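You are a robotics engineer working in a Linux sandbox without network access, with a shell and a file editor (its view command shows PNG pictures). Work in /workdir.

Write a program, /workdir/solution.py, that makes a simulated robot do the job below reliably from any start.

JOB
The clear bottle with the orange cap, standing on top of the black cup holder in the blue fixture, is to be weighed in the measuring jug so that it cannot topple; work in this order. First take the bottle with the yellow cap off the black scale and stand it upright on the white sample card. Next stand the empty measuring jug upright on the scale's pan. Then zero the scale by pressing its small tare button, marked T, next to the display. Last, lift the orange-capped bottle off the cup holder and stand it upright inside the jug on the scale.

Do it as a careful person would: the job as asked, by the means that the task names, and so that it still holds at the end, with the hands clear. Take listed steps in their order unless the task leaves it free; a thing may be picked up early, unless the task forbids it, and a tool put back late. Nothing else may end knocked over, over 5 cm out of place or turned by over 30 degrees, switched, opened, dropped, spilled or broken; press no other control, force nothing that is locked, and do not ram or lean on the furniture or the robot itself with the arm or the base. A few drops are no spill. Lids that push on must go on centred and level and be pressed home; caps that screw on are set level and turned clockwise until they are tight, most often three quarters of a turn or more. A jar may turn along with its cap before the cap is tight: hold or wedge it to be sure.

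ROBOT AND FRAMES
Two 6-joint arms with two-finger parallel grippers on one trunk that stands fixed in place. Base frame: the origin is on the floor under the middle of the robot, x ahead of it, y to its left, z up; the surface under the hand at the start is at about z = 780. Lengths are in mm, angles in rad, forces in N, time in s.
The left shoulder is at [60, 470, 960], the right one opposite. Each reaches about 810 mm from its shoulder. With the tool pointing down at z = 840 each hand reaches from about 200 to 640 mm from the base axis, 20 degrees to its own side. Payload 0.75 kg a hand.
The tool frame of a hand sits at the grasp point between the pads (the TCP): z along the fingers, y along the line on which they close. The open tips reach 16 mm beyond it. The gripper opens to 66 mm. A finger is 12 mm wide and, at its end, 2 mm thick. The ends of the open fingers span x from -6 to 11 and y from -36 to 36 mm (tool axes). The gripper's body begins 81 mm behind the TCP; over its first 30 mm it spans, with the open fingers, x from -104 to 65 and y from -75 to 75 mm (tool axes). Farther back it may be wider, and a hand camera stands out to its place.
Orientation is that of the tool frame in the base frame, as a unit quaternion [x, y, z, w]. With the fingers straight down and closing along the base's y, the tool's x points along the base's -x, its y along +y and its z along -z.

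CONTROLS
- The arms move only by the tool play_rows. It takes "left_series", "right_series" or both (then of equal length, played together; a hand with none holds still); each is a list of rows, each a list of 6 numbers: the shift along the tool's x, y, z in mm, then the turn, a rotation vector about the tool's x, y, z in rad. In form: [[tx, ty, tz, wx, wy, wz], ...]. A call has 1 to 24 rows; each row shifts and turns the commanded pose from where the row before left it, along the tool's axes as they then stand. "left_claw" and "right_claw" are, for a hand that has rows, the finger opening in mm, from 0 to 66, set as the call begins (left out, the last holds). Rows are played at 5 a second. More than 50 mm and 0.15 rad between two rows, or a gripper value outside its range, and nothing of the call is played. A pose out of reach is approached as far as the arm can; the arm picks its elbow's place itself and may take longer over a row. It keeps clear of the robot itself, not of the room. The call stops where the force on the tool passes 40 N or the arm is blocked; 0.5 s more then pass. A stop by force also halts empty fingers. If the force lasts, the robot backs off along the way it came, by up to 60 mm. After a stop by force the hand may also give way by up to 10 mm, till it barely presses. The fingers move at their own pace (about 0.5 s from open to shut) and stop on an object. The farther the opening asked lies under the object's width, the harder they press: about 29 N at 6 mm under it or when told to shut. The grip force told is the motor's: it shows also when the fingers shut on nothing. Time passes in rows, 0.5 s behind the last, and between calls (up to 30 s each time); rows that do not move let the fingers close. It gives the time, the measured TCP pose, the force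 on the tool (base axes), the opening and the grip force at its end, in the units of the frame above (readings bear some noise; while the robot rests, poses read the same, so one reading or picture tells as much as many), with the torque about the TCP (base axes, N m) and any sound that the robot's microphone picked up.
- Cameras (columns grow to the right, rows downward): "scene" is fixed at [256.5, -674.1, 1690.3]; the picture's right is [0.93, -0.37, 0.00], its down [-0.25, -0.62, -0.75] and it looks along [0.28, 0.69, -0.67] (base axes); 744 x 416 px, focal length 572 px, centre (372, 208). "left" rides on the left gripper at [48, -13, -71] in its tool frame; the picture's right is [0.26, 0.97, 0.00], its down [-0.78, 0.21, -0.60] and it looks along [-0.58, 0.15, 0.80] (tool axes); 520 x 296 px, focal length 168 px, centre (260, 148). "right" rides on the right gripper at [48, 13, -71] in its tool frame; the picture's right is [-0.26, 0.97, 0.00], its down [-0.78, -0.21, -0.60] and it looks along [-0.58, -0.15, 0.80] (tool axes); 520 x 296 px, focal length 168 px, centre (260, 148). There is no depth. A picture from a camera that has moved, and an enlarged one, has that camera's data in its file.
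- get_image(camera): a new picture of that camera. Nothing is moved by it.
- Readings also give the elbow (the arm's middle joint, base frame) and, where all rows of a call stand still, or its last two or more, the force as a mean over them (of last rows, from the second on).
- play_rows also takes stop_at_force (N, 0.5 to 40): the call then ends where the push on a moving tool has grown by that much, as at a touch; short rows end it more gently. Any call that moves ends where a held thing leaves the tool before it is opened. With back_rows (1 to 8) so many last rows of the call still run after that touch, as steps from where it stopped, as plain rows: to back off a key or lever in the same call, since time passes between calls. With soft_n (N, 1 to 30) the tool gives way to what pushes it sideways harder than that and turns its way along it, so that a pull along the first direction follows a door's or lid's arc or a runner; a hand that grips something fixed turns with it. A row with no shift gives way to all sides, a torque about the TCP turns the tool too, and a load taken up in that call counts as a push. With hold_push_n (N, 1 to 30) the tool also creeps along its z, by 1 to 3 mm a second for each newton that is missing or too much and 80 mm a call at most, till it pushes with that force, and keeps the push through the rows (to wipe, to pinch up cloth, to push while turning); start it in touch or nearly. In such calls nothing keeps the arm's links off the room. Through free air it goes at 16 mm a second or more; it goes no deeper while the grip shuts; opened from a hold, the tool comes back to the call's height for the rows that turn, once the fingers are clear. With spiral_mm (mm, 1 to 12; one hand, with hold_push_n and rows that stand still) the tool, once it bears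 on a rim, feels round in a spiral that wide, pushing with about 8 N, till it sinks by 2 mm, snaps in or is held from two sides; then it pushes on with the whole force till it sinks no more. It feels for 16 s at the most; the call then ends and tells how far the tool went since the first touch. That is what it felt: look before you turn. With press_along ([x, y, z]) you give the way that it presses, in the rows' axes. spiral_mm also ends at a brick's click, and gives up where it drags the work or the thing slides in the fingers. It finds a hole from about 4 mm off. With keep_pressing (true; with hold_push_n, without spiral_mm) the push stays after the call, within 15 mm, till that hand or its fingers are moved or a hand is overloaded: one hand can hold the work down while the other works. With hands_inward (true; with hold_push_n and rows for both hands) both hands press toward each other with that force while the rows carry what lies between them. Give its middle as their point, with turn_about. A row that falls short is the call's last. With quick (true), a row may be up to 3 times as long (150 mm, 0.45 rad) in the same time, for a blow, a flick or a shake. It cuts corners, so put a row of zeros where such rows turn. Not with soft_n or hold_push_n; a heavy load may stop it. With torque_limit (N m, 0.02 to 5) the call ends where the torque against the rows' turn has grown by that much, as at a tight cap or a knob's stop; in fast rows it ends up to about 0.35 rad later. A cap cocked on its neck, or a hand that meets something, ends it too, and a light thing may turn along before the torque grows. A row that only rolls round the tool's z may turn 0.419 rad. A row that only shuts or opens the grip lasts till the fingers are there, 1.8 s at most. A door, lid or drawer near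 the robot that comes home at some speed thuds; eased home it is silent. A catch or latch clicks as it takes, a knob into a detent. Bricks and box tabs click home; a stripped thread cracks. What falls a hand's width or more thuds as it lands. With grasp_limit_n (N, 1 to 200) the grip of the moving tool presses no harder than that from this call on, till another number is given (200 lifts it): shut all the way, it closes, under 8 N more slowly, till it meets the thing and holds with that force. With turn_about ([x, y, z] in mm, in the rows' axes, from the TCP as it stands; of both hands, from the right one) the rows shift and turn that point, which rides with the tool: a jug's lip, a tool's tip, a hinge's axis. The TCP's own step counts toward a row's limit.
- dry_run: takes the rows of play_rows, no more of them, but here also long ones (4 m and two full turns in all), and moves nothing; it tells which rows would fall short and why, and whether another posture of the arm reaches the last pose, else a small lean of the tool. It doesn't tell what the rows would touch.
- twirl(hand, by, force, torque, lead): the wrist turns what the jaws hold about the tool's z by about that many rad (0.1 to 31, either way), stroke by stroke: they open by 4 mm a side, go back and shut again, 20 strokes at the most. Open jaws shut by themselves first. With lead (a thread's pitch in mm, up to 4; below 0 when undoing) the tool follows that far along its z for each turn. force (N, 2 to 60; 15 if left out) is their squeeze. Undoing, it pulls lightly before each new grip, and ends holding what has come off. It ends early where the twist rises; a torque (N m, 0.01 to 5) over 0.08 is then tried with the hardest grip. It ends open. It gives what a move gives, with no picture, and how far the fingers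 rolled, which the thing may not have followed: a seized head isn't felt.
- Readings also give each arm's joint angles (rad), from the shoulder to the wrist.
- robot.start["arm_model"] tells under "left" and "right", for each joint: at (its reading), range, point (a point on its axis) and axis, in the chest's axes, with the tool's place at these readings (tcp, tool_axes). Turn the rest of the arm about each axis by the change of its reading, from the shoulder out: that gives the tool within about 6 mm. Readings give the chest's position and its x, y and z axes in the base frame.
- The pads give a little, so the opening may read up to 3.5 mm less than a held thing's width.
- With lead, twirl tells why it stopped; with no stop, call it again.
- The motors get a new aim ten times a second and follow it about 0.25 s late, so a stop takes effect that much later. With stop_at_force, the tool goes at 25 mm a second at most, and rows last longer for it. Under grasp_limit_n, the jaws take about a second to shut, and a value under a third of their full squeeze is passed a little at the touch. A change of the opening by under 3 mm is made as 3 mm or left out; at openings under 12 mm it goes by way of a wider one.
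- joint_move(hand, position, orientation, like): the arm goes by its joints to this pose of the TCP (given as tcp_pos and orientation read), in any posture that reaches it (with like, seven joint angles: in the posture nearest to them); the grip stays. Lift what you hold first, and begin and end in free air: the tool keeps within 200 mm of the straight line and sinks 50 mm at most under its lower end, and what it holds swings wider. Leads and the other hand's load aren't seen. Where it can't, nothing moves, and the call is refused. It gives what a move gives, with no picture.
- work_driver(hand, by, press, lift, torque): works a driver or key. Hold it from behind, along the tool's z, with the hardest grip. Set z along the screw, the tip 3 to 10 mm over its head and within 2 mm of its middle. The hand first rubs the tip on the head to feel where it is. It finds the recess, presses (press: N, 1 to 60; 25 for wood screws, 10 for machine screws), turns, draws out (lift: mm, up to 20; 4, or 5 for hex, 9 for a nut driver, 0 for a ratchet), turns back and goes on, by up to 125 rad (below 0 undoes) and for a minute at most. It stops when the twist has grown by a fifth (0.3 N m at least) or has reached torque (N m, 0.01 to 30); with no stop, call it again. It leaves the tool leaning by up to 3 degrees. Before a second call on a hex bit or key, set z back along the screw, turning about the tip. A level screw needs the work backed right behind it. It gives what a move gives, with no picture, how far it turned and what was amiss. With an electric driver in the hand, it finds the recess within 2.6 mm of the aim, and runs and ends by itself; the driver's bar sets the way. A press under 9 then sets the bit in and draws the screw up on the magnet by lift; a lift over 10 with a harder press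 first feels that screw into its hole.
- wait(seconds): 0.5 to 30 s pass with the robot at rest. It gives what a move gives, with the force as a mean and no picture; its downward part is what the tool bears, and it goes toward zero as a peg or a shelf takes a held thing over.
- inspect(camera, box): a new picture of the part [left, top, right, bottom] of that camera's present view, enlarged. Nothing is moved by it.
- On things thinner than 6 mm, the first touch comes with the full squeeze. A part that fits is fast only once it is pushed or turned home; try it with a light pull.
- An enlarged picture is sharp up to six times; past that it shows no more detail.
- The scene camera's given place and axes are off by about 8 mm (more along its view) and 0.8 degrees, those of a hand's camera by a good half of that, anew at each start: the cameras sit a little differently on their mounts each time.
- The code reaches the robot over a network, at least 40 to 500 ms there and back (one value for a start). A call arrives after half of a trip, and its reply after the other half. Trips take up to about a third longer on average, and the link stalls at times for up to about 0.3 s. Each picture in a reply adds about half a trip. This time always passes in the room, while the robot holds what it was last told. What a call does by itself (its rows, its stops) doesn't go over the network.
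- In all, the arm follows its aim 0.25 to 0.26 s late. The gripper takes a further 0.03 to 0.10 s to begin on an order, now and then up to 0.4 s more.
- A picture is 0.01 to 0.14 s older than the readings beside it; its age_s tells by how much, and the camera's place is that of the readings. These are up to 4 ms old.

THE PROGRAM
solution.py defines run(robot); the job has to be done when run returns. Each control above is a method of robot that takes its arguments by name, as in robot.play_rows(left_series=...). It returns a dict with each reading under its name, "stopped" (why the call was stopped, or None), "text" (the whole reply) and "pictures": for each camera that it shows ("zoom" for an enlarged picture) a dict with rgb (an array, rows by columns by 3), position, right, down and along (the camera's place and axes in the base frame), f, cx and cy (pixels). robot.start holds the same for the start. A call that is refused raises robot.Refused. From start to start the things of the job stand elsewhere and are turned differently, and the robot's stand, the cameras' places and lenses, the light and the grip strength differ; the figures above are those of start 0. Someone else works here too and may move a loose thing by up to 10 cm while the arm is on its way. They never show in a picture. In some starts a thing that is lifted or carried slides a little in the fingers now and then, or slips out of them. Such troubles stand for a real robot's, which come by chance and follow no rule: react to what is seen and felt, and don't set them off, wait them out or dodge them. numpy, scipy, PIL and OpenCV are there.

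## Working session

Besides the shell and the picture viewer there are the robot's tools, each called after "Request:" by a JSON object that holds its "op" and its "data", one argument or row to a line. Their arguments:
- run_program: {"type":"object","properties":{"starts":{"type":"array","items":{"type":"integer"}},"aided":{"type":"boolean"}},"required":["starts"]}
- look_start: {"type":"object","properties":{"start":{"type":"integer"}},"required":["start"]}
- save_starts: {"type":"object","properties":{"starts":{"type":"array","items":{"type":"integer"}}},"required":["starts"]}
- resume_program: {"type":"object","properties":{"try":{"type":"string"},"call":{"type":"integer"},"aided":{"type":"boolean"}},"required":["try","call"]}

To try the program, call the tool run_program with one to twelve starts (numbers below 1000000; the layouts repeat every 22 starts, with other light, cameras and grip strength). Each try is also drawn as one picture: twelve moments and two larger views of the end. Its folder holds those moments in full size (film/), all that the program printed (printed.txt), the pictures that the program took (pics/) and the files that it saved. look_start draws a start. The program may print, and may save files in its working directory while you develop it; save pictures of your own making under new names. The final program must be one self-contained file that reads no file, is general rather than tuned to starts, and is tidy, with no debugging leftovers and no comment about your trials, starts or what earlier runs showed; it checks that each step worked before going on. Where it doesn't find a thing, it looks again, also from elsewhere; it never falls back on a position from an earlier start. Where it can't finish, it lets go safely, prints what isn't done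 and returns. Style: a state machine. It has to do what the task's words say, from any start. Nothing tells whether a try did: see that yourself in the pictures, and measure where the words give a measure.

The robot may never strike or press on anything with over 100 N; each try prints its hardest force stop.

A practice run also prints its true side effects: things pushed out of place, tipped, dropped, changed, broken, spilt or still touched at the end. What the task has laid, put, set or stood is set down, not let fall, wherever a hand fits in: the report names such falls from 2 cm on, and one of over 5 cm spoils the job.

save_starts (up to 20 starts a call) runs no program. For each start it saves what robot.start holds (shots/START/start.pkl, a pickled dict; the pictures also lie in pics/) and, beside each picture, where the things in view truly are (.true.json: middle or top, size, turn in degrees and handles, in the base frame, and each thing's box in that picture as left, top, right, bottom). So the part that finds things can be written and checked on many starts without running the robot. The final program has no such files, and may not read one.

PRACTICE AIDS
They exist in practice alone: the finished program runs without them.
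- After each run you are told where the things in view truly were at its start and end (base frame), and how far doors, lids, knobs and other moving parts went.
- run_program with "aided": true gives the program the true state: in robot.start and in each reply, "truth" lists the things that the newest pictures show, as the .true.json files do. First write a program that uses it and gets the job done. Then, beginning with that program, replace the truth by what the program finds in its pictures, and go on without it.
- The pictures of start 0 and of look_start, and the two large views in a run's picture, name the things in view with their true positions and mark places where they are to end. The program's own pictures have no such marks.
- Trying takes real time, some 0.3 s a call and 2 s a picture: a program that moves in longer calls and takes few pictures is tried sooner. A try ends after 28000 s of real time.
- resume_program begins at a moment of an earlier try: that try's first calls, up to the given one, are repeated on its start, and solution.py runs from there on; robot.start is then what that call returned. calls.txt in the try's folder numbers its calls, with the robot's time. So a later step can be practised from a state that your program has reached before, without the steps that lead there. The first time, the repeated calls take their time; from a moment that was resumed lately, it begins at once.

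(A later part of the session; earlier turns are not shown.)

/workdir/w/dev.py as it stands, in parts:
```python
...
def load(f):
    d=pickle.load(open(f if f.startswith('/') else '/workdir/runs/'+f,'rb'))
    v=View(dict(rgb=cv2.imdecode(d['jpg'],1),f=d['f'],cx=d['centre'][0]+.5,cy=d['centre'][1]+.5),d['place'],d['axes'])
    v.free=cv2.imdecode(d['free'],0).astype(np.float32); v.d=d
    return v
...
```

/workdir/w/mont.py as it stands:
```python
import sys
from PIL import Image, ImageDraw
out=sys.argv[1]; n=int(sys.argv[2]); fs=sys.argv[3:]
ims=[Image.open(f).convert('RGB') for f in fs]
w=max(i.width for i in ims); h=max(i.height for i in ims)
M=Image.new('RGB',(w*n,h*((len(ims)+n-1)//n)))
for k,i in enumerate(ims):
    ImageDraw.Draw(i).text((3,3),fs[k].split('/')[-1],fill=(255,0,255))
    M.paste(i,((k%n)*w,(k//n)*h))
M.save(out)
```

```bash
cd /workdir && awk '$2>315 && $2<385' runs/030_start205/calls.txt | tr '\n' ';' | cut -c1-2500; echo; ls runs/030_start205/pics | tail -40 | tr '\n' ' '; cat src/40_arm.py
```

```text
197 315.2 s joint_move;198 316.4 s play_rows;199 318.0 s play_rows;200 319.6 s play_rows;201 321.5 s play_rows;202 323.6 s play_rows;203 325.6 s play_rows;204 328.0 s play_rows;205 330.2 s play_rows;206 332.6 s play_rows;207 333.9 s joint_move;208 335.4 s joint_move;209 336.6 s joint_move;210 339.6 s joint_move;211 340.6 s joint_move;212 340.9 s get_image;213 342.3 s inspect;214 346.0 s joint_move;215 347.1 s joint_move;216 348.4 s joint_move;217 349.8 s joint_move;218 351.0 s joint_move;219 352.1 s joint_move;220 353.1 s joint_move;221 353.4 s get_image;222 354.9 s get_image;223 356.4 s joint_move;224 357.4 s joint_move;225 358.5 s joint_move;226 359.6 s joint_move;227 360.7 s joint_move;228 361.8 s joint_move;229 362.8 s joint_move;230 363.9 s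 joint_move;231 365.0 s joint_move;232 366.1 s joint_move;233 368.9 s play_rows;234 369.2 s get_image;235 370.6 s joint_move;236 371.6 s joint_move;237 372.7 s joint_move;238 373.8 s joint_move;239 375.6 s play_rows;240 376.6 s joint_move;241 377.7 s joint_move;242 378.7 s joint_move;243 380.2 s play_rows;244 382.2 s play_rows;245 384.6 s play_rows;

160_right.json 160_right.png 169_scene.json 169_scene.png 170_right.json 170_right.png 189_scene.json 189_scene.png 190_right.json 190_right.png 191_right.json 191_right.png 192_zoom.json 192_zoom.png 200_scene.json 200_scene.png 201_right.json 201_right.png 218_scene.json 218_scene.png 242_scene.json 242_scene.png 243_zoom.json 243_zoom.png 251_scene.json 251_scene.png 252_right.json 252_right.png 264_scene.json 264_scene.png 288_scene.json 288_scene.png 308_scene.json 308_scene.png 309_zoom.json 309_zoom.png 310_right.json 310_right.png 314_scene.json 314_scene.png 

# ------------------------------------------------------------------------------------ motion

OPEN, SHUT = 66.0, 0.0
PAD = np.array([2.5, 0.0, 0.0])
# How far the soft joints come to rest from their aim after turning backwards and forwards.
USUAL_LAG = np.array([[0.004, 0.028, 0.017, 0.002, 0.010, 0.002],
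                      [-0.003, 0.002, -0.002, -0.002, -0.003, -0.004]])
LEARNING_JOINTS = np.array([1, 1, 1, 0, 1, 0])
# With the elbow straighter than this, the friction of shoulder and elbow reads as a hard push
# on the tool if they turn against each other.
STRETCHED = 1.2
# With the wrist straighter than this, rows may send the forearm rolling.
STRAIGHT = 0.12


def eased(length, pace):
    """The shares of a way that are reached row by row, starting and ending softly."""
    count = int(length / pace) + 2
    return (1 - np.cos(np.arange(1, count + 1) * np.pi / count)) / 2


class Arm:
    """Moves one arm to true stances, aiming off by what its joints are found to lag."""

    def __init__(self, robot, world, side):
        self.robot, self.world, self.side = robot, world, side
        self.lag, self.direction, self.clicks = USUAL_LAG.copy(), np.zeros(6), 0
        self.read(robot.start)
        self.stance, self.goal, self.aim = None, self.joints, self.joints

    def read(self, reply):
        self.joints = np.delete(reply[self.side + "_joint angles"], 2) * JOINT_SIGNS[self.side]
        self.width = reply[self.side + "_grip_width"]
        self.clicks += "click" in str(reply.get("heard"))

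    def check(self, reply):
        """Take in a reply and raise a setback if its call was cut short."""
        self.read(reply)
        if reply["stopped"] or any("out of reach" in key for key in reply):
            self.aim, self.direction = self.joints, np.zeros(6)
            self.stance = self.stance and self.stance._replace(tcp=self.tcp())
            raise Setback(f"the {self.side} arm was stopped: {reply['stopped'] or 'out of reach'}")

    def tcp(self):
        return self.world.posture(self.side, self.joints).tcp

    def miss(self):
        return self.tcp() - self.stance.tcp

    def joints_for(self, stance):
        joints = self.world.joints(self.side, stance)
        if joints is None:
            raise Setback(f"the {self.side} hand does not reach")
        return joints

    def aims_for(self, goals):
        """The aims that bring the joints to these goals, one after the other."""
        self.goal, aims = self.joints, []
        for goal in goals:
            change = goal - self.goal
            self.direction = np.where(np.abs(change) > 0.0015, np.sign(change), self.direction)
            sinking = 2 * change[1] + change[2]
            hardly_opposed = (np.sign(sinking) * change[1:3]).min() > -0.04
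            if goal[2] < STRETCHED and abs(sinking) > 0.0015 and hardly_opposed:
                self.direction[1:3] = np.sign(sinking)
            self.goal = np.where(change * self.direction > 0, goal, self.goal)
            lag = self.lag.mean(0) + self.direction * (self.lag[1] - self.lag[0]) / 2
            aims.append(self.goal - lag)
        return aims

    def learn(self):
        error = np.clip(self.joints - self.goal, -0.02, 0.02) * LEARNING_JOINTS
        self.lag += error * [self.direction < 0, self.direction > 0]
        self.lag = np.clip(self.lag, USUAL_LAG - 0.04, USUAL_LAG + 0.04)

    def play(self, aims, claw=None):
        """Play the rows that lead the commanded pose through these aims."""
        steps = [self.aim]
        for aim in aims:
            pieces = int(np.abs(aim - steps[-1]) @ (19, 19, 13, 8, 8, 8)) + 1
            steps += list(np.linspace(steps[-1], aim, pieces + 1)[1:])
        poses = [forward(self.side, step) for step in steps]
        rows = [[*map(float, (b.tcp - a.tcp) @ a.axes),
                 *map(float, Rotation.from_matrix(a.axes.T @ b.axes).as_rotvec())]
                for a, b in zip(poses, poses[1:])]
        grip = {} if claw is None else {self.side + "_claw": float(claw)}
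        for first in range(0, len(rows), 24):
            series = {self.side + "_series": rows[first:first + 24]}
            reply = self.robot.play_rows(**series, **grip)
            self.aim = steps[min(first + 24, len(rows))]
            self.check(reply)

    def swing(self, aim):
        """Turn the joints straight to an aim."""
        pose = forward(self.side, aim)
        reply = self.robot.joint_move(
            hand=self.side, position=pose.tcp.tolist(),
            orientation=Rotation.from_matrix(pose.axes).as_quat().tolist(),
            like=np.insert(aim * JOINT_SIGNS[self.side], 2, 0.0).tolist())
        self.aim = aim
        self.check(reply)

    def follow(self, goals):
        """Lead the joints through goals: by rows, unless the wrist is too straight for them."""
        aims = self.aims_for(goals)
        bends = [aim[4] for aim in (self.aim, *aims)]
        if min(bends) > STRAIGHT or max(bends) < -STRAIGHT:
            self.play(aims)
            return
        for aim in aims[::-3][::-1]:
            try:
                self.swing(aim)
            except self.robot.Refused:
                self.play([aim])

    def jump(self, stance):
        """Go by the joints, through free air, to a stance."""
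        aim = self.aims_for([self.joints_for(stance)])[0]
        if abs(aim[0] - self.aim[0]) > 1.6:
            self.swing((self.aim + aim) / 2)
        self.swing(aim)
        self.stance = stance
        if np.linalg.norm(self.miss()) > 30:
            self.stance = None
            raise Setback(f"the {self.side} hand did not arrive")

    def stairs(self, stance):
        """The corners of a way that rises and sinks in turn, so that the shoulder and the elbow
        never turn against each other."""
        first = self.joints[1:3]
        change = self.joints_for(stance)[1:3] - first
        against = min(change.max(), -change.min())
        corners, count = [], int(against / 0.12) + 1
        for step in range(count if against > 0.003 else 0):
            for share, turned in ((0.5, np.minimum(change, 0)), (1, change)):
                on_line = self.stance.towards(stance, (step + share) / count)
                joints = self.joints_for(on_line)
                wanted = np.r_[joints[0], first + (step * change + turned) / count, joints[3:]]
                corners.append(on_line.shifted(forward(self.side, wanted).wrist
                                               - forward(self.side, joints).wrist))
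        return corners or [stance]

    def glide(self, stance, pace=20.0, learning=True):
        """Go to a stance at about `pace` mm a row: straight, but by stairs at a long reach."""
        way = [self.stance.towards(stance, share)
               for share in eased(self.stance.distance(stance), pace)]
        while len(way) > 1 and self.world.joints(self.side, way[0]) is None:
            del way[0]
        goals = [self.joints_for(each) for each in way]
        for stretched, part in itertools.groupby(zip(way, goals), lambda at: at[1][2] < STRETCHED):
            stances, straight = zip(*part)
            for end in self.stairs(stances[-1]) if stretched else stances[-1:]:
                shares = eased(self.stance.distance(end), pace)[:, None]
                self.follow(self.joints + shares * (self.joints_for(end) - self.joints)
                            if stretched else straight)
                self.stance = end
                if learning:
                    self.learn()

    def settle(self, stance, pace=20.0, within=2.0):
        """Go to a stance and correct until the hand is truly there."""
        lag, miss = self.lag.copy(), np.full(3, np.inf)
        for _ in range(4):
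            self.glide(stance, pace)
            before, miss = miss, self.miss()
            blocked = np.linalg.norm(miss) > within + 5
            if np.linalg.norm(miss) < within or blocked and np.linalg.norm(miss - before) < 2:
                break
        if blocked:
            self.lag = lag
            raise Setback(f"something holds the {self.side} hand back")

    def lower(self, stance):
        """Sink to a stance bit by bit, and stop if the hand or its load bears on something."""
        start = self.stance
        for share in np.linspace(0, 1, int(start.distance(stance) / 18) + 2)[1:]:
            self.glide(start.towards(stance, share), pace=9, learning=False)
            if self.miss()[2] > 7:
                self.relax()
                raise Setback(f"something is in the way under the {self.side} hand")
            self.learn()

    def touch_down(self, depth, step, strain, till_click=False):
        """Sink in short steps until the hand stays `strain` behind, or one step beyond a click."""
        trailing, clicks = min(self.miss()[2], 2.0), self.clicks
        for _ in range(int(depth / step)):
            clicked = self.clicks > clicks
            before, lower = self.tcp()[2], self.stance.shifted(-step * UP)
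            self.follow([self.joints_for(lower)])
            self.stance = lower
            stuck = before - self.tcp()[2] < 0.4 * step and self.miss()[2] > trailing + strain
            if stuck or till_click and clicked:
                return
        raise Setback(f"the {self.side} hand met nothing on its way down")

    def relax(self):
        """Stop pressing on anything, and stay."""
        self.direction, self.stance = np.zeros(6), self.stance._replace(tcp=self.tcp())
        self.follow([self.joints])

    def claw(self, opening):
        self.play([self.aim] * 3, opening)

    def loosen(self):
        """Open the fingers so gently that what they held stays at rest."""
        for opening in (self.width + 2, self.width + 7, OPEN):
            self.claw(min(opening, OPEN))
```

```bash
cd /workdir && cat src/60_plan.py
```

```text
# ---------------------------------------------------------------------------------- planning

# The hand as balls (x, y, z, radius) in the tool frame: fingers, body, camera and its counterpart.
FINGER_BALLS = np.array([(2.5, 33, 8, 9), (2.5, 42, -15, 17), (2.5, 52, -50, 24)])
BODY_BALLS = np.array([(0, 42, -108, 34), (0, -42, -108, 34), (48, 0, -86, 27), (-40, 0, -102, 24),
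                       (-80, 0, -102, 26), (0, 0, -150, 40), (0, 0, -200, 40)])
FIXTURE_RADIUS, FIXTURE_TOP = 225.0, HOLDER_Z + 12
PLATFORM_FRONT, PLATFORM_TOP, COLUMN_RADIUS = 178.0, 835.0, 64.0
SAFE_Z, SAFE_RADIUS, EASY_REACH = 1120.0, 430.0, 520.0
ABOVE, LIFT, CLEARANCE, LEAST_ELBOW = 34.0, 40.0, 18.0, 0.5

# A hold: the stance that takes a thing, and the thing's offset and yaw in the heading's frame.
Grip = namedtuple("Grip", "kind side stance offset yaw")


def in_front(side, heading, radius, z, pitch=0.0):
    """A stance given from the shoulder; the heading counts towards the robot's middle."""
    tcp = SHOULDER[side] + radius * level(heading * (1 if side == "right" else -1))
    return Stance(np.array([tcp[0], tcp[1], z]), pitch)


def outwards(side, point):
    return level(bearing(point[:3] - SHOULDER[side]))


def gate(side, stance):
    """The stance nearest to this one from which the arm can swing freely."""
    z = max(SAFE_Z, stance.tcp[2])
    ahead, aside, up = HAND * (turn_z(stance.turn) @ leaning(stance.pitch))[:, 2]
    wrist_height = z - up - SHOULDER[side][2]
    easy = ahead + np.sqrt(max(EASY_REACH ** 2 - aside ** 2 - wrist_height ** 2, 0))
    radius = max(min(apart(stance.tcp, SHOULDER[side]), SAFE_RADIUS, easy), 250 + 0.65 * ahead)
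    x, y, _ = SHOULDER[side] + radius * outwards(side, stance.tcp)
    return stance._replace(tcp=np.array([x, y, z]))


def vantage(side, point):
    """A stance in free air from which a hand's camera looks down on a point."""
    return gate(side, Stance(point[:3] - 130 * outwards(side, point), 0.0))


def standing(kind, point, ground):
    """Where a thing's pose lies when it stands on a ground at a point."""
    return np.array([point[0], point[1], ground + kind.height])


def body(kind, pose):
    """A standing thing as upright cylinders (x, y, radius, bottom, top)."""
    foot = pose[2] - kind.height
    if kind is JUG:
        spout, handle = in_frame([(-50, 0, 0), (85, 0, 0)], pose)
        return np.array([(*pose[:2], JUG_RIM_RADIUS + 1, foot, pose[2]),
                         (*spout[:2], 22, pose[2] - 30, pose[2]),
                         (*handle[:2], 19, foot + 30, pose[2] - 9)])
    return np.array([(*pose[:2], BOTTLE_RADIUS, foot, pose[2] - 20),
                     (*pose[:2], CAP_RADIUS, foot, pose[2] + CAP_HEIGHT / 2)])


def gap(cylinders, others):
    """The least room between two sets of upright cylinders."""
    a, b = cylinders[:, None], others[None]
    sideways = np.linalg.norm(a[..., :2] - b[..., :2], axis=-1) - a[..., 2] - b[..., 2]
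    return np.maximum(sideways, np.maximum(a[..., 3] - b[..., 4], b[..., 3] - a[..., 4])).min()


def as_cylinders(centres, radii):
    return np.c_[centres[:, :2], radii, centres[:, 2] - radii, centres[:, 2] + radii]


class Planner:
    """Chooses stances and ways that the arms reach and that keep clear of everything."""

    def __init__(self, world):
        self.world = world
        self.fixture = None

    def obstacles(self, *but):
        """Upright cylinders for the fixture and for all standing things but those named."""
        rows = [body(kind, self.world[kind]) for kind in (JUG, YELLOW, ORANGE)
                if kind in self.world and kind not in but]
        if self.fixture is not None:
            rows.append([(*self.fixture[:2], FIXTURE_RADIUS, TABLE_Z, FIXTURE_TOP)])
        return np.vstack([(0, 0, 0, -1, 0), *rows])

    def room(self, side, stance, obstacles, grip=None, opening=OPEN):
        """How clear an arm, with what it holds, stays of obstacles and of the robot's stand."""
        joints = self.world.joints(side, stance)
        if joints is None or joints[2] < LEAST_ELBOW:
            return -np.inf
        arm = self.world.posture(side, joints)
        fingers = FINGER_BALLS - (0, (OPEN - opening) / 2, 0, 0)
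        balls = np.vstack([fingers, fingers * (1, -1, 1, 1), BODY_BALLS])
        hand = as_cylinders(arm.tcp + balls[:, :3] @ arm.axes.T, balls[:, 3])
        if grip:
            hand = np.vstack([hand, body(grip.kind, self.carried(grip, stance))])
        stand = np.array([(*SHOULDER[side][:2], COLUMN_RADIUS, 0, 1000),
                          (PLATFORM_FRONT - 1e5, 0, 1e5, 0, PLATFORM_TOP)])
        forearm = as_cylinders(np.linspace(arm.wrist, arm.elbow, 5), np.full(5, 40))
        return min(gap(hand, np.vstack([obstacles, stand])), gap(forearm, obstacles))

    def room_along(self, side, stances, obstacles, grip=None):
        least = np.inf
        for a, b in zip(stances, stances[1:]):
            for share in np.linspace(0, 1, int(a.distance(b) / 30) + 2):
                least = min(least, self.room(side, a.towards(b, share), obstacles, grip))
                if least < 0:
                    return least
        return least

    def raised(self, side, stance, by):
        """The stance lifted: straight up, but also drawn in a little at a long reach."""
        joints = self.world.joints(side, stance)
        inwards = 0.4 * np.clip(by, 0, 70) if joints is not None and joints[2] < 1.0 else 0.0
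        return stance.shifted(by * UP - inwards * outwards(side, stance.tcp))

    def hover(self, side, stance):
        """Where the hand waits before it goes to a stance, and has that place in view."""
        over = self.raised(side, stance, ABOVE)
        for back in (55, 25, 0):
            hover = over.shifted(-back * self.world.axes(side, stance)[:, 2])
            if self.world.joints(side, hover) is not None:
                break
        return hover

    def way_in(self, side, stance):
        hover = self.hover(side, stance)
        return [gate(side, hover), hover, self.raised(side, stance, ABOVE), stance]

    def stance_for(self, side, point, offset, pitch, turn, bank=0.0):
        """The stance at which the point lies at an offset, in the heading's frame, from the TCP."""
        stance = Stance(point[:3], pitch, turn, bank)
        for _ in range(5):
            heading = self.world.heading(side, stance)
            stance = stance._replace(tcp=point[:3] - turn_z(heading) @ offset)
        return stance

    def carried(self, grip, stance):
        """The pose of a held thing."""
        heading = self.world.heading(grip.side, stance)
        return np.append(stance.tcp + turn_z(heading) @ grip.offset, heading + grip.yaw)

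    def holding(self, grip, point, turn):
        """The stance that holds a thing at a point."""
        _, pitch, _, bank = grip.stance
        return self.stance_for(grip.side, point, grip.offset, pitch, turn, bank)

    def grip(self, kind, side, pitch, turn=0.0, flank=0):
        """A bottle is taken by its cap, with the fingers reaching down to its neck; the jug by its
        wall, on the hand's left or right flank."""
        pose = self.world[kind]
        bank = -flank * deg(3.5)
        axes = leaning(pitch, bank)
        if kind is JUG:
            offset = axes @ PAD + (0, -flank * (JUG_RIM_RADIUS - 1.5), 13)
        else:
            offset = axes @ (PAD + (0, 0, 3)) + 8 * (1 - np.cos(pitch)) * UP
        stance = self.stance_for(side, pose, offset, pitch, turn, bank)
        return Grip(kind, side, stance, offset, pose[3] - self.world.heading(side, stance))

    def regrip(self, grip):
        """The same hold on the thing as it now stands."""
        stance = grip.stance
        return self.grip(grip.kind, grip.side, stance.pitch, stance.turn, -np.sign(stance.bank))

    def grips(self, kind):
        """The holds on a thing that can be reached, with what speaks against each."""
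        if kind is JUG:
            turns = deg(np.arange(-90, 91, 15))
            choices = itertools.product(SIDES, deg([0, 15, 30, 42]), turns, (-1, 1))
        else:
            choices = itertools.product(SIDES, deg([30, 45, 60, 70, 78, 84, 90]))
        obstacles = self.obstacles(kind)
        for choice in choices:
            grip = self.grip(kind, *choice)
            if kind is not JUG or self.on_plain_wall(grip):
                cost = self.cost(grip.side, grip.stance, obstacles)
                if cost < np.inf:
                    yield cost, grip

    @staticmethod
    def on_plain_wall(grip, margin=0.0):
        """Whether the fingers keep clear of the jug's handle and spout."""
        return deg(42) - margin < abs(wrap(grip.yaw - bearing(-grip.offset))) < deg(125) + margin

    def cost(self, side, stance, obstacles, grip=None):
        """What speaks against working in a stance: little room, a long reach or an odd posture."""
        stances = [stance, self.raised(side, stance, ABOVE), self.hover(side, stance)]
        room = min(self.room(side, each, obstacles, held)
                   for each, held in zip(stances, (grip, grip, None)))
        if room < 4:
            return np.inf
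        elbow = min(self.world.joints(side, each)[2] for each in stances)
        return (4 * max(0, 40 - room) + 350 * max(0, 1.1 - elbow) + 40 * stance.pitch
                + 15 * abs(stance.turn))

    def handle_misfit(self, yaw):
        """How far the jug's handle or spout would reach into the way of the later steps."""
        pan = self.world.pan()
        from_hand = abs(wrap(yaw - bearing(SHOULDER["right"] - pan)))
        from_button = abs(wrap(yaw - bearing(in_frame(BUTTON_ON_SCALE, self.world[SCALE]) - pan)))
        return max(abs(from_hand - deg(95)) - deg(30), deg(85) - from_button, 0)

    def set_downs(self, grip, point):
        """The stances that stand a held thing at a point, the best first, with their costs."""
        obstacles = self.obstacles(grip.kind, *([JUG] if grip.kind is ORANGE else []))
        options = []
        for turn in deg(np.arange(-135, 136, 15)) if grip.kind is JUG else [0.0]:
            stance = self.holding(grip, point, turn)
            awkward = self.handle_misfit(self.carried(grip, stance)[3]) if grip.kind is JUG else 0
            if awkward < deg(15) or apart(point, self.world.pan()) > 30:
                cost = (self.cost(grip.side, stance, obstacles, grip) + 300 * awkward
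                        + 10 * abs(turn - grip.stance.turn))
                if cost < np.inf:
                    options.append((cost, stance))
        return sorted(options, key=lambda option: option[0])

    def route(self, grip, start, end):
        """The lowest and shortest way for a held thing from over one stance to over another."""
        obstacles = self.obstacles(grip.kind)
        foot_to_tcp = grip.kind.height - grip.offset[2]
        lowest = max(PAN_Z, end.tcp[2] - foot_to_tcp) + LIFT
        aside = np.cross(UP, end.tcp - start.tcp) / max(apart(start.tcp, end.tcp), 1)
        best = (4, None)
        for foot, detour in sorted(itertools.product((lowest, 880, 965, 1010, 1065),
                                                     (0, -70, 70, -140, 140, -210, 210)),
                                   key=lambda way: 2 * way[0] + abs(way[1])):
            if foot < lowest:
                continue
            first, last = (self.raised(grip.side, each, foot + foot_to_tcp - each.tcp[2])
                           for each in (start, end))
            way = [first, first.towards(last, 0.5).shifted(detour * aside), last]
            if detour and not inside(CLEAR_AREA, way[1].tcp):
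                continue
            room = self.room_along(grip.side, way, obstacles, grip)
            best = max(best, (room, way if detour else way[::2]), key=lambda option: option[0])
            if room > CLEARANCE:
                break
        return best[1]

    def transfer(self, kind, point):
        """The best hold by which one arm can take a thing to a point, or None."""
        options = [(cost + more, grip, end) for cost, grip in self.grips(kind)
                   for more, end in self.set_downs(grip, point)[:1]]
        obstacles = self.obstacles(kind)
        for _, grip, end in sorted(options, key=lambda option: option[0])[:12]:
            if (self.room_along(grip.side, self.way_in(grip.side, grip.stance), obstacles) > 4
                    and self.route(grip, grip.stance, end)):
                return grip
        return None

    def stopovers(self, kind):
        """Free places on the table that both arms reach, the handiest first."""
        points = [standing(kind, point, TABLE_Z) for point in grid(CLEAR_AREA, 40, 40)
                  if all(self.world.ground(np.r_[point, 0] + 85 * level(angle)) == TABLE_Z
                         for angle in deg(np.arange(0, 360, 30)))]
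        points = [point for point in points if apart(point, self.world[kind]) > 60
                  and gap(body(kind, np.append(point, 0)), self.obstacles(kind)) > 50]
        return sorted(points, key=lambda point: max(apart(point, at) for at in SHOULDER.values()))

    def button_presses(self):
        """The ways to put a corner of the shut fingers on the tare button, the best first."""
        obstacles, options = self.obstacles(), []
        pitches, turns = deg([0, 12, 24, 30, 36]), deg(np.arange(-135, 136, 15))
        for pitch, turn in itertools.product(pitches, turns):
            stance = self.on_button(pitch, turn)
            room = min(self.room("right", stance, obstacles, opening=SHUT),
                       self.room("right", stance.shifted(2 * ABOVE * UP), obstacles))
            stroke = [self.world.joints("right", stance.shifted(z * UP)) for z in (10, -14)]
            if room > 2 and all(joints is not None for joints in stroke):
                straight = min(abs(joints[4]) for joints in stroke) < STRAIGHT + 0.02
                cost = 4 * max(0, 30 - room) + 70 * straight + 15 * abs(turn) - 10 * pitch
                options.append((cost, pitch, turn))
        return [option[1:] for option in sorted(options)]

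    def on_button(self, pitch, turn):
        button = in_frame(BUTTON_ON_SCALE, self.world[SCALE])
        tip = leaning(pitch) @ (7.0 if pitch else PAD[0], 0, 15.5)
        return self.stance_for("right", button, tip, pitch, turn)

    def parks(self, side, eye):
        """Stances out of the way, first those that hide least from the scene camera."""
        points = [self.world[kind][:3] for kind in KINDS if kind in self.world] * 12
        points += list(itertools.product((300, 420, 600, 750), range(-400, 401, 100), (850,)))
        sights = np.array(points) - eye
        sights /= np.linalg.norm(sights, axis=1, keepdims=True)

        def hidden(stance):
            arm = self.world.posture(side, self.world.joints(side, stance))
            hand = np.linspace(arm.wrist, arm.tcp - 60 * arm.axes[:, 2], 3)
            balls = np.vstack([np.linspace(SHOULDER[side], arm.elbow, 5),
                               np.linspace(arm.elbow, arm.wrist, 5), hand]) - eye
            off = np.linalg.norm(np.cross(balls[:, None], sights[None]), axis=-1)
            return np.clip((np.r_[[75] * 10, [130] * 3][:, None] - off) / 40, 0, 1).max(0).sum()

        places = ((-25, 240), (-25, 330), (0, 240), (0, 330), (-50, 240), (-70, 240),
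                  (15, 240), (15, 330))
        return sorted((in_front(side, deg(heading), radius, SAFE_Z) for heading, radius in places),
                      key=hidden)
```

```bash
cd /workdir && awk '$1>=183 && $1<=213' runs/030_start205/calls.txt | tr '\n' ';'; echo; python3 w/mont.py /tmp/m.png 2 runs/030_start205/pics/218_scene.png runs/030_start205/pics/242_scene.png runs/030_start205/pics/243_zoom.png runs/030_start205/pics/264_scene.png
```

```text
183 296.9 s joint_move;184 298.0 s joint_move;185 300.4 s play_rows;186 301.9 s play_rows;187 303.4 s play_rows;188 304.7 s play_rows;189 306.1 s play_rows;190 306.4 s get_image;191 308.4 s play_rows;192 309.4 s joint_move;193 310.4 s joint_move;194 312.0 s play_rows;195 313.1 s joint_move;196 314.1 s joint_move;197 315.2 s joint_move;198 316.4 s play_rows;199 318.0 s play_rows;200 319.6 s play_rows;201 321.5 s play_rows;202 323.6 s play_rows;203 325.6 s play_rows;204 328.0 s play_rows;205 330.2 s play_rows;206 332.6 s play_rows;207 333.9 s joint_move;208 335.4 s joint_move;209 336.6 s joint_move;210 339.6 s joint_move;211 340.6 s joint_move;212 340.9 s get_image;213 342.3 s inspect;
```

View /tmp/m.png

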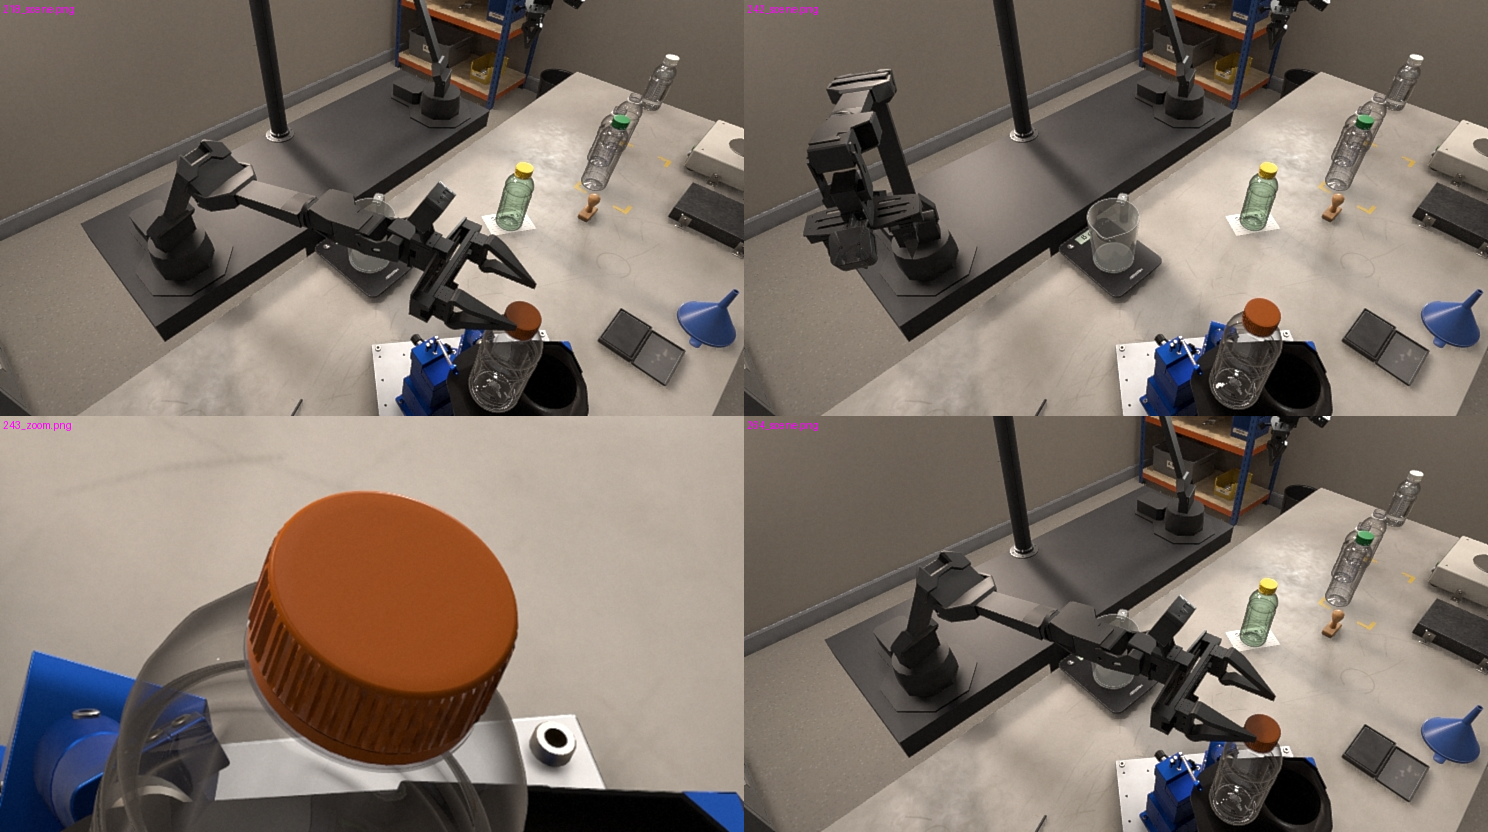

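```bash
cd /workdir && cat > w/disp.py <<'EOF'
"""Montage: display after tare (zoom of right hand) and last view of the display, for a batch."""
import sys, glob, json, re, os
import numpy as np, cv2
run = sys.argv[1]
PAN = json.load(open('/workdir/w/pans.json')) if os.path.exists('/workdir/w/pans.json') else {}
tiles = []
for d in sorted(glob.glob(f'/workdir/runs/{run}_start*')):
    n = int(d.split('start')[-1])
    t = json.load(open(glob.glob(f'/workdir/shots/{n%22}/**/*scene*.true.json', recursive=True)[0])) if False else None
    files = sorted(glob.glob(d + '/pics/*.json'))
    zoom = None
    for a, b in zip(files, files[1:]):
        if a.endswith('right.json') and b.endswith('zoom.json'):
            zoom = b
    im = cv2.imread(zoom[:-5] + '.png')
    im = cv2.resize(im, (260, 148), interpolation=cv2.INTER_AREA)
    last = cv2.imread(sorted(glob.glob(d + '/film/*.png'))[-1])
    last = cv2.resize(last, (260, 148), interpolation=cv2.INTER_AREA)
    tile = np.hstack([im, last])
    cv2.putText(tile, str(n), (3, 14), 0, 0.5, (255, 0, 255), 1)
    tiles.append(tile)
while len(tiles) % 3: tiles.append(np.zeros_like(tiles[0]))
cv2.imwrite('/tmp/m.png', np.vstack([np.hstack(tiles[i:i+3]) for i in range(0, len(tiles), 3)]))
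EOF
python3 w/disp.py 030; ls runs/030_start200/pics | tail -22 | grep png | tr '\n' ' '; cat runs/030_start200/pics/$(ls runs/030_start200/pics | grep json | tail -1) | head -c 600
```

```text
225_zoom.png 226_right.png 239_scene.png 263_scene.png 264_zoom.png 290_scene.png 291_zoom.png 292_zoom.png 293_right.png 297_scene.png 298_zoom.png {"position": [1184.3, 931.5, 1735.8], "right": [-0.7936, 0.6085, 0.0], "down": [0.321, 0.4187, -0.8495], "along": [-0.5169, -0.6741, -0.5276], "f": 3348.4, "cx": 451.1, "cy": 93.7, "age_s": 0.049}
```

View /tmp/m.png

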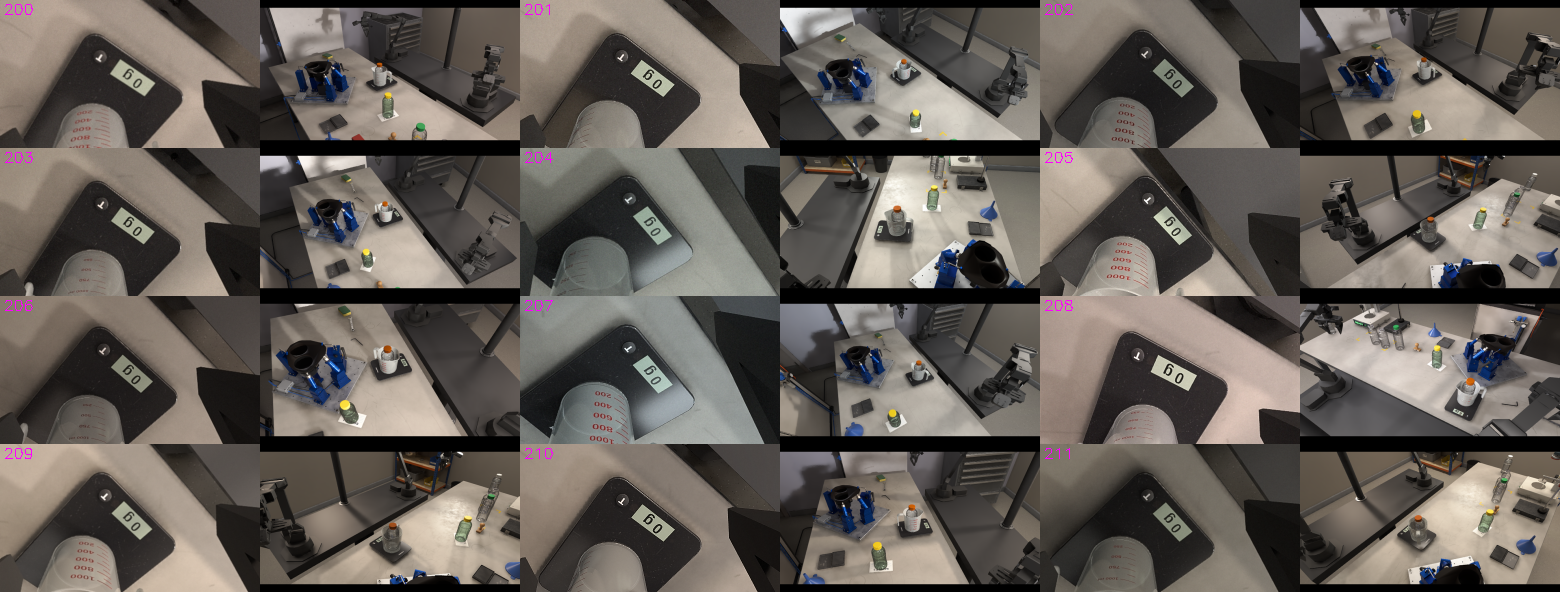

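```bash
cd /workdir && cp solution.py /tmp/solution_final_v22.py
```

```text
(no output)
```

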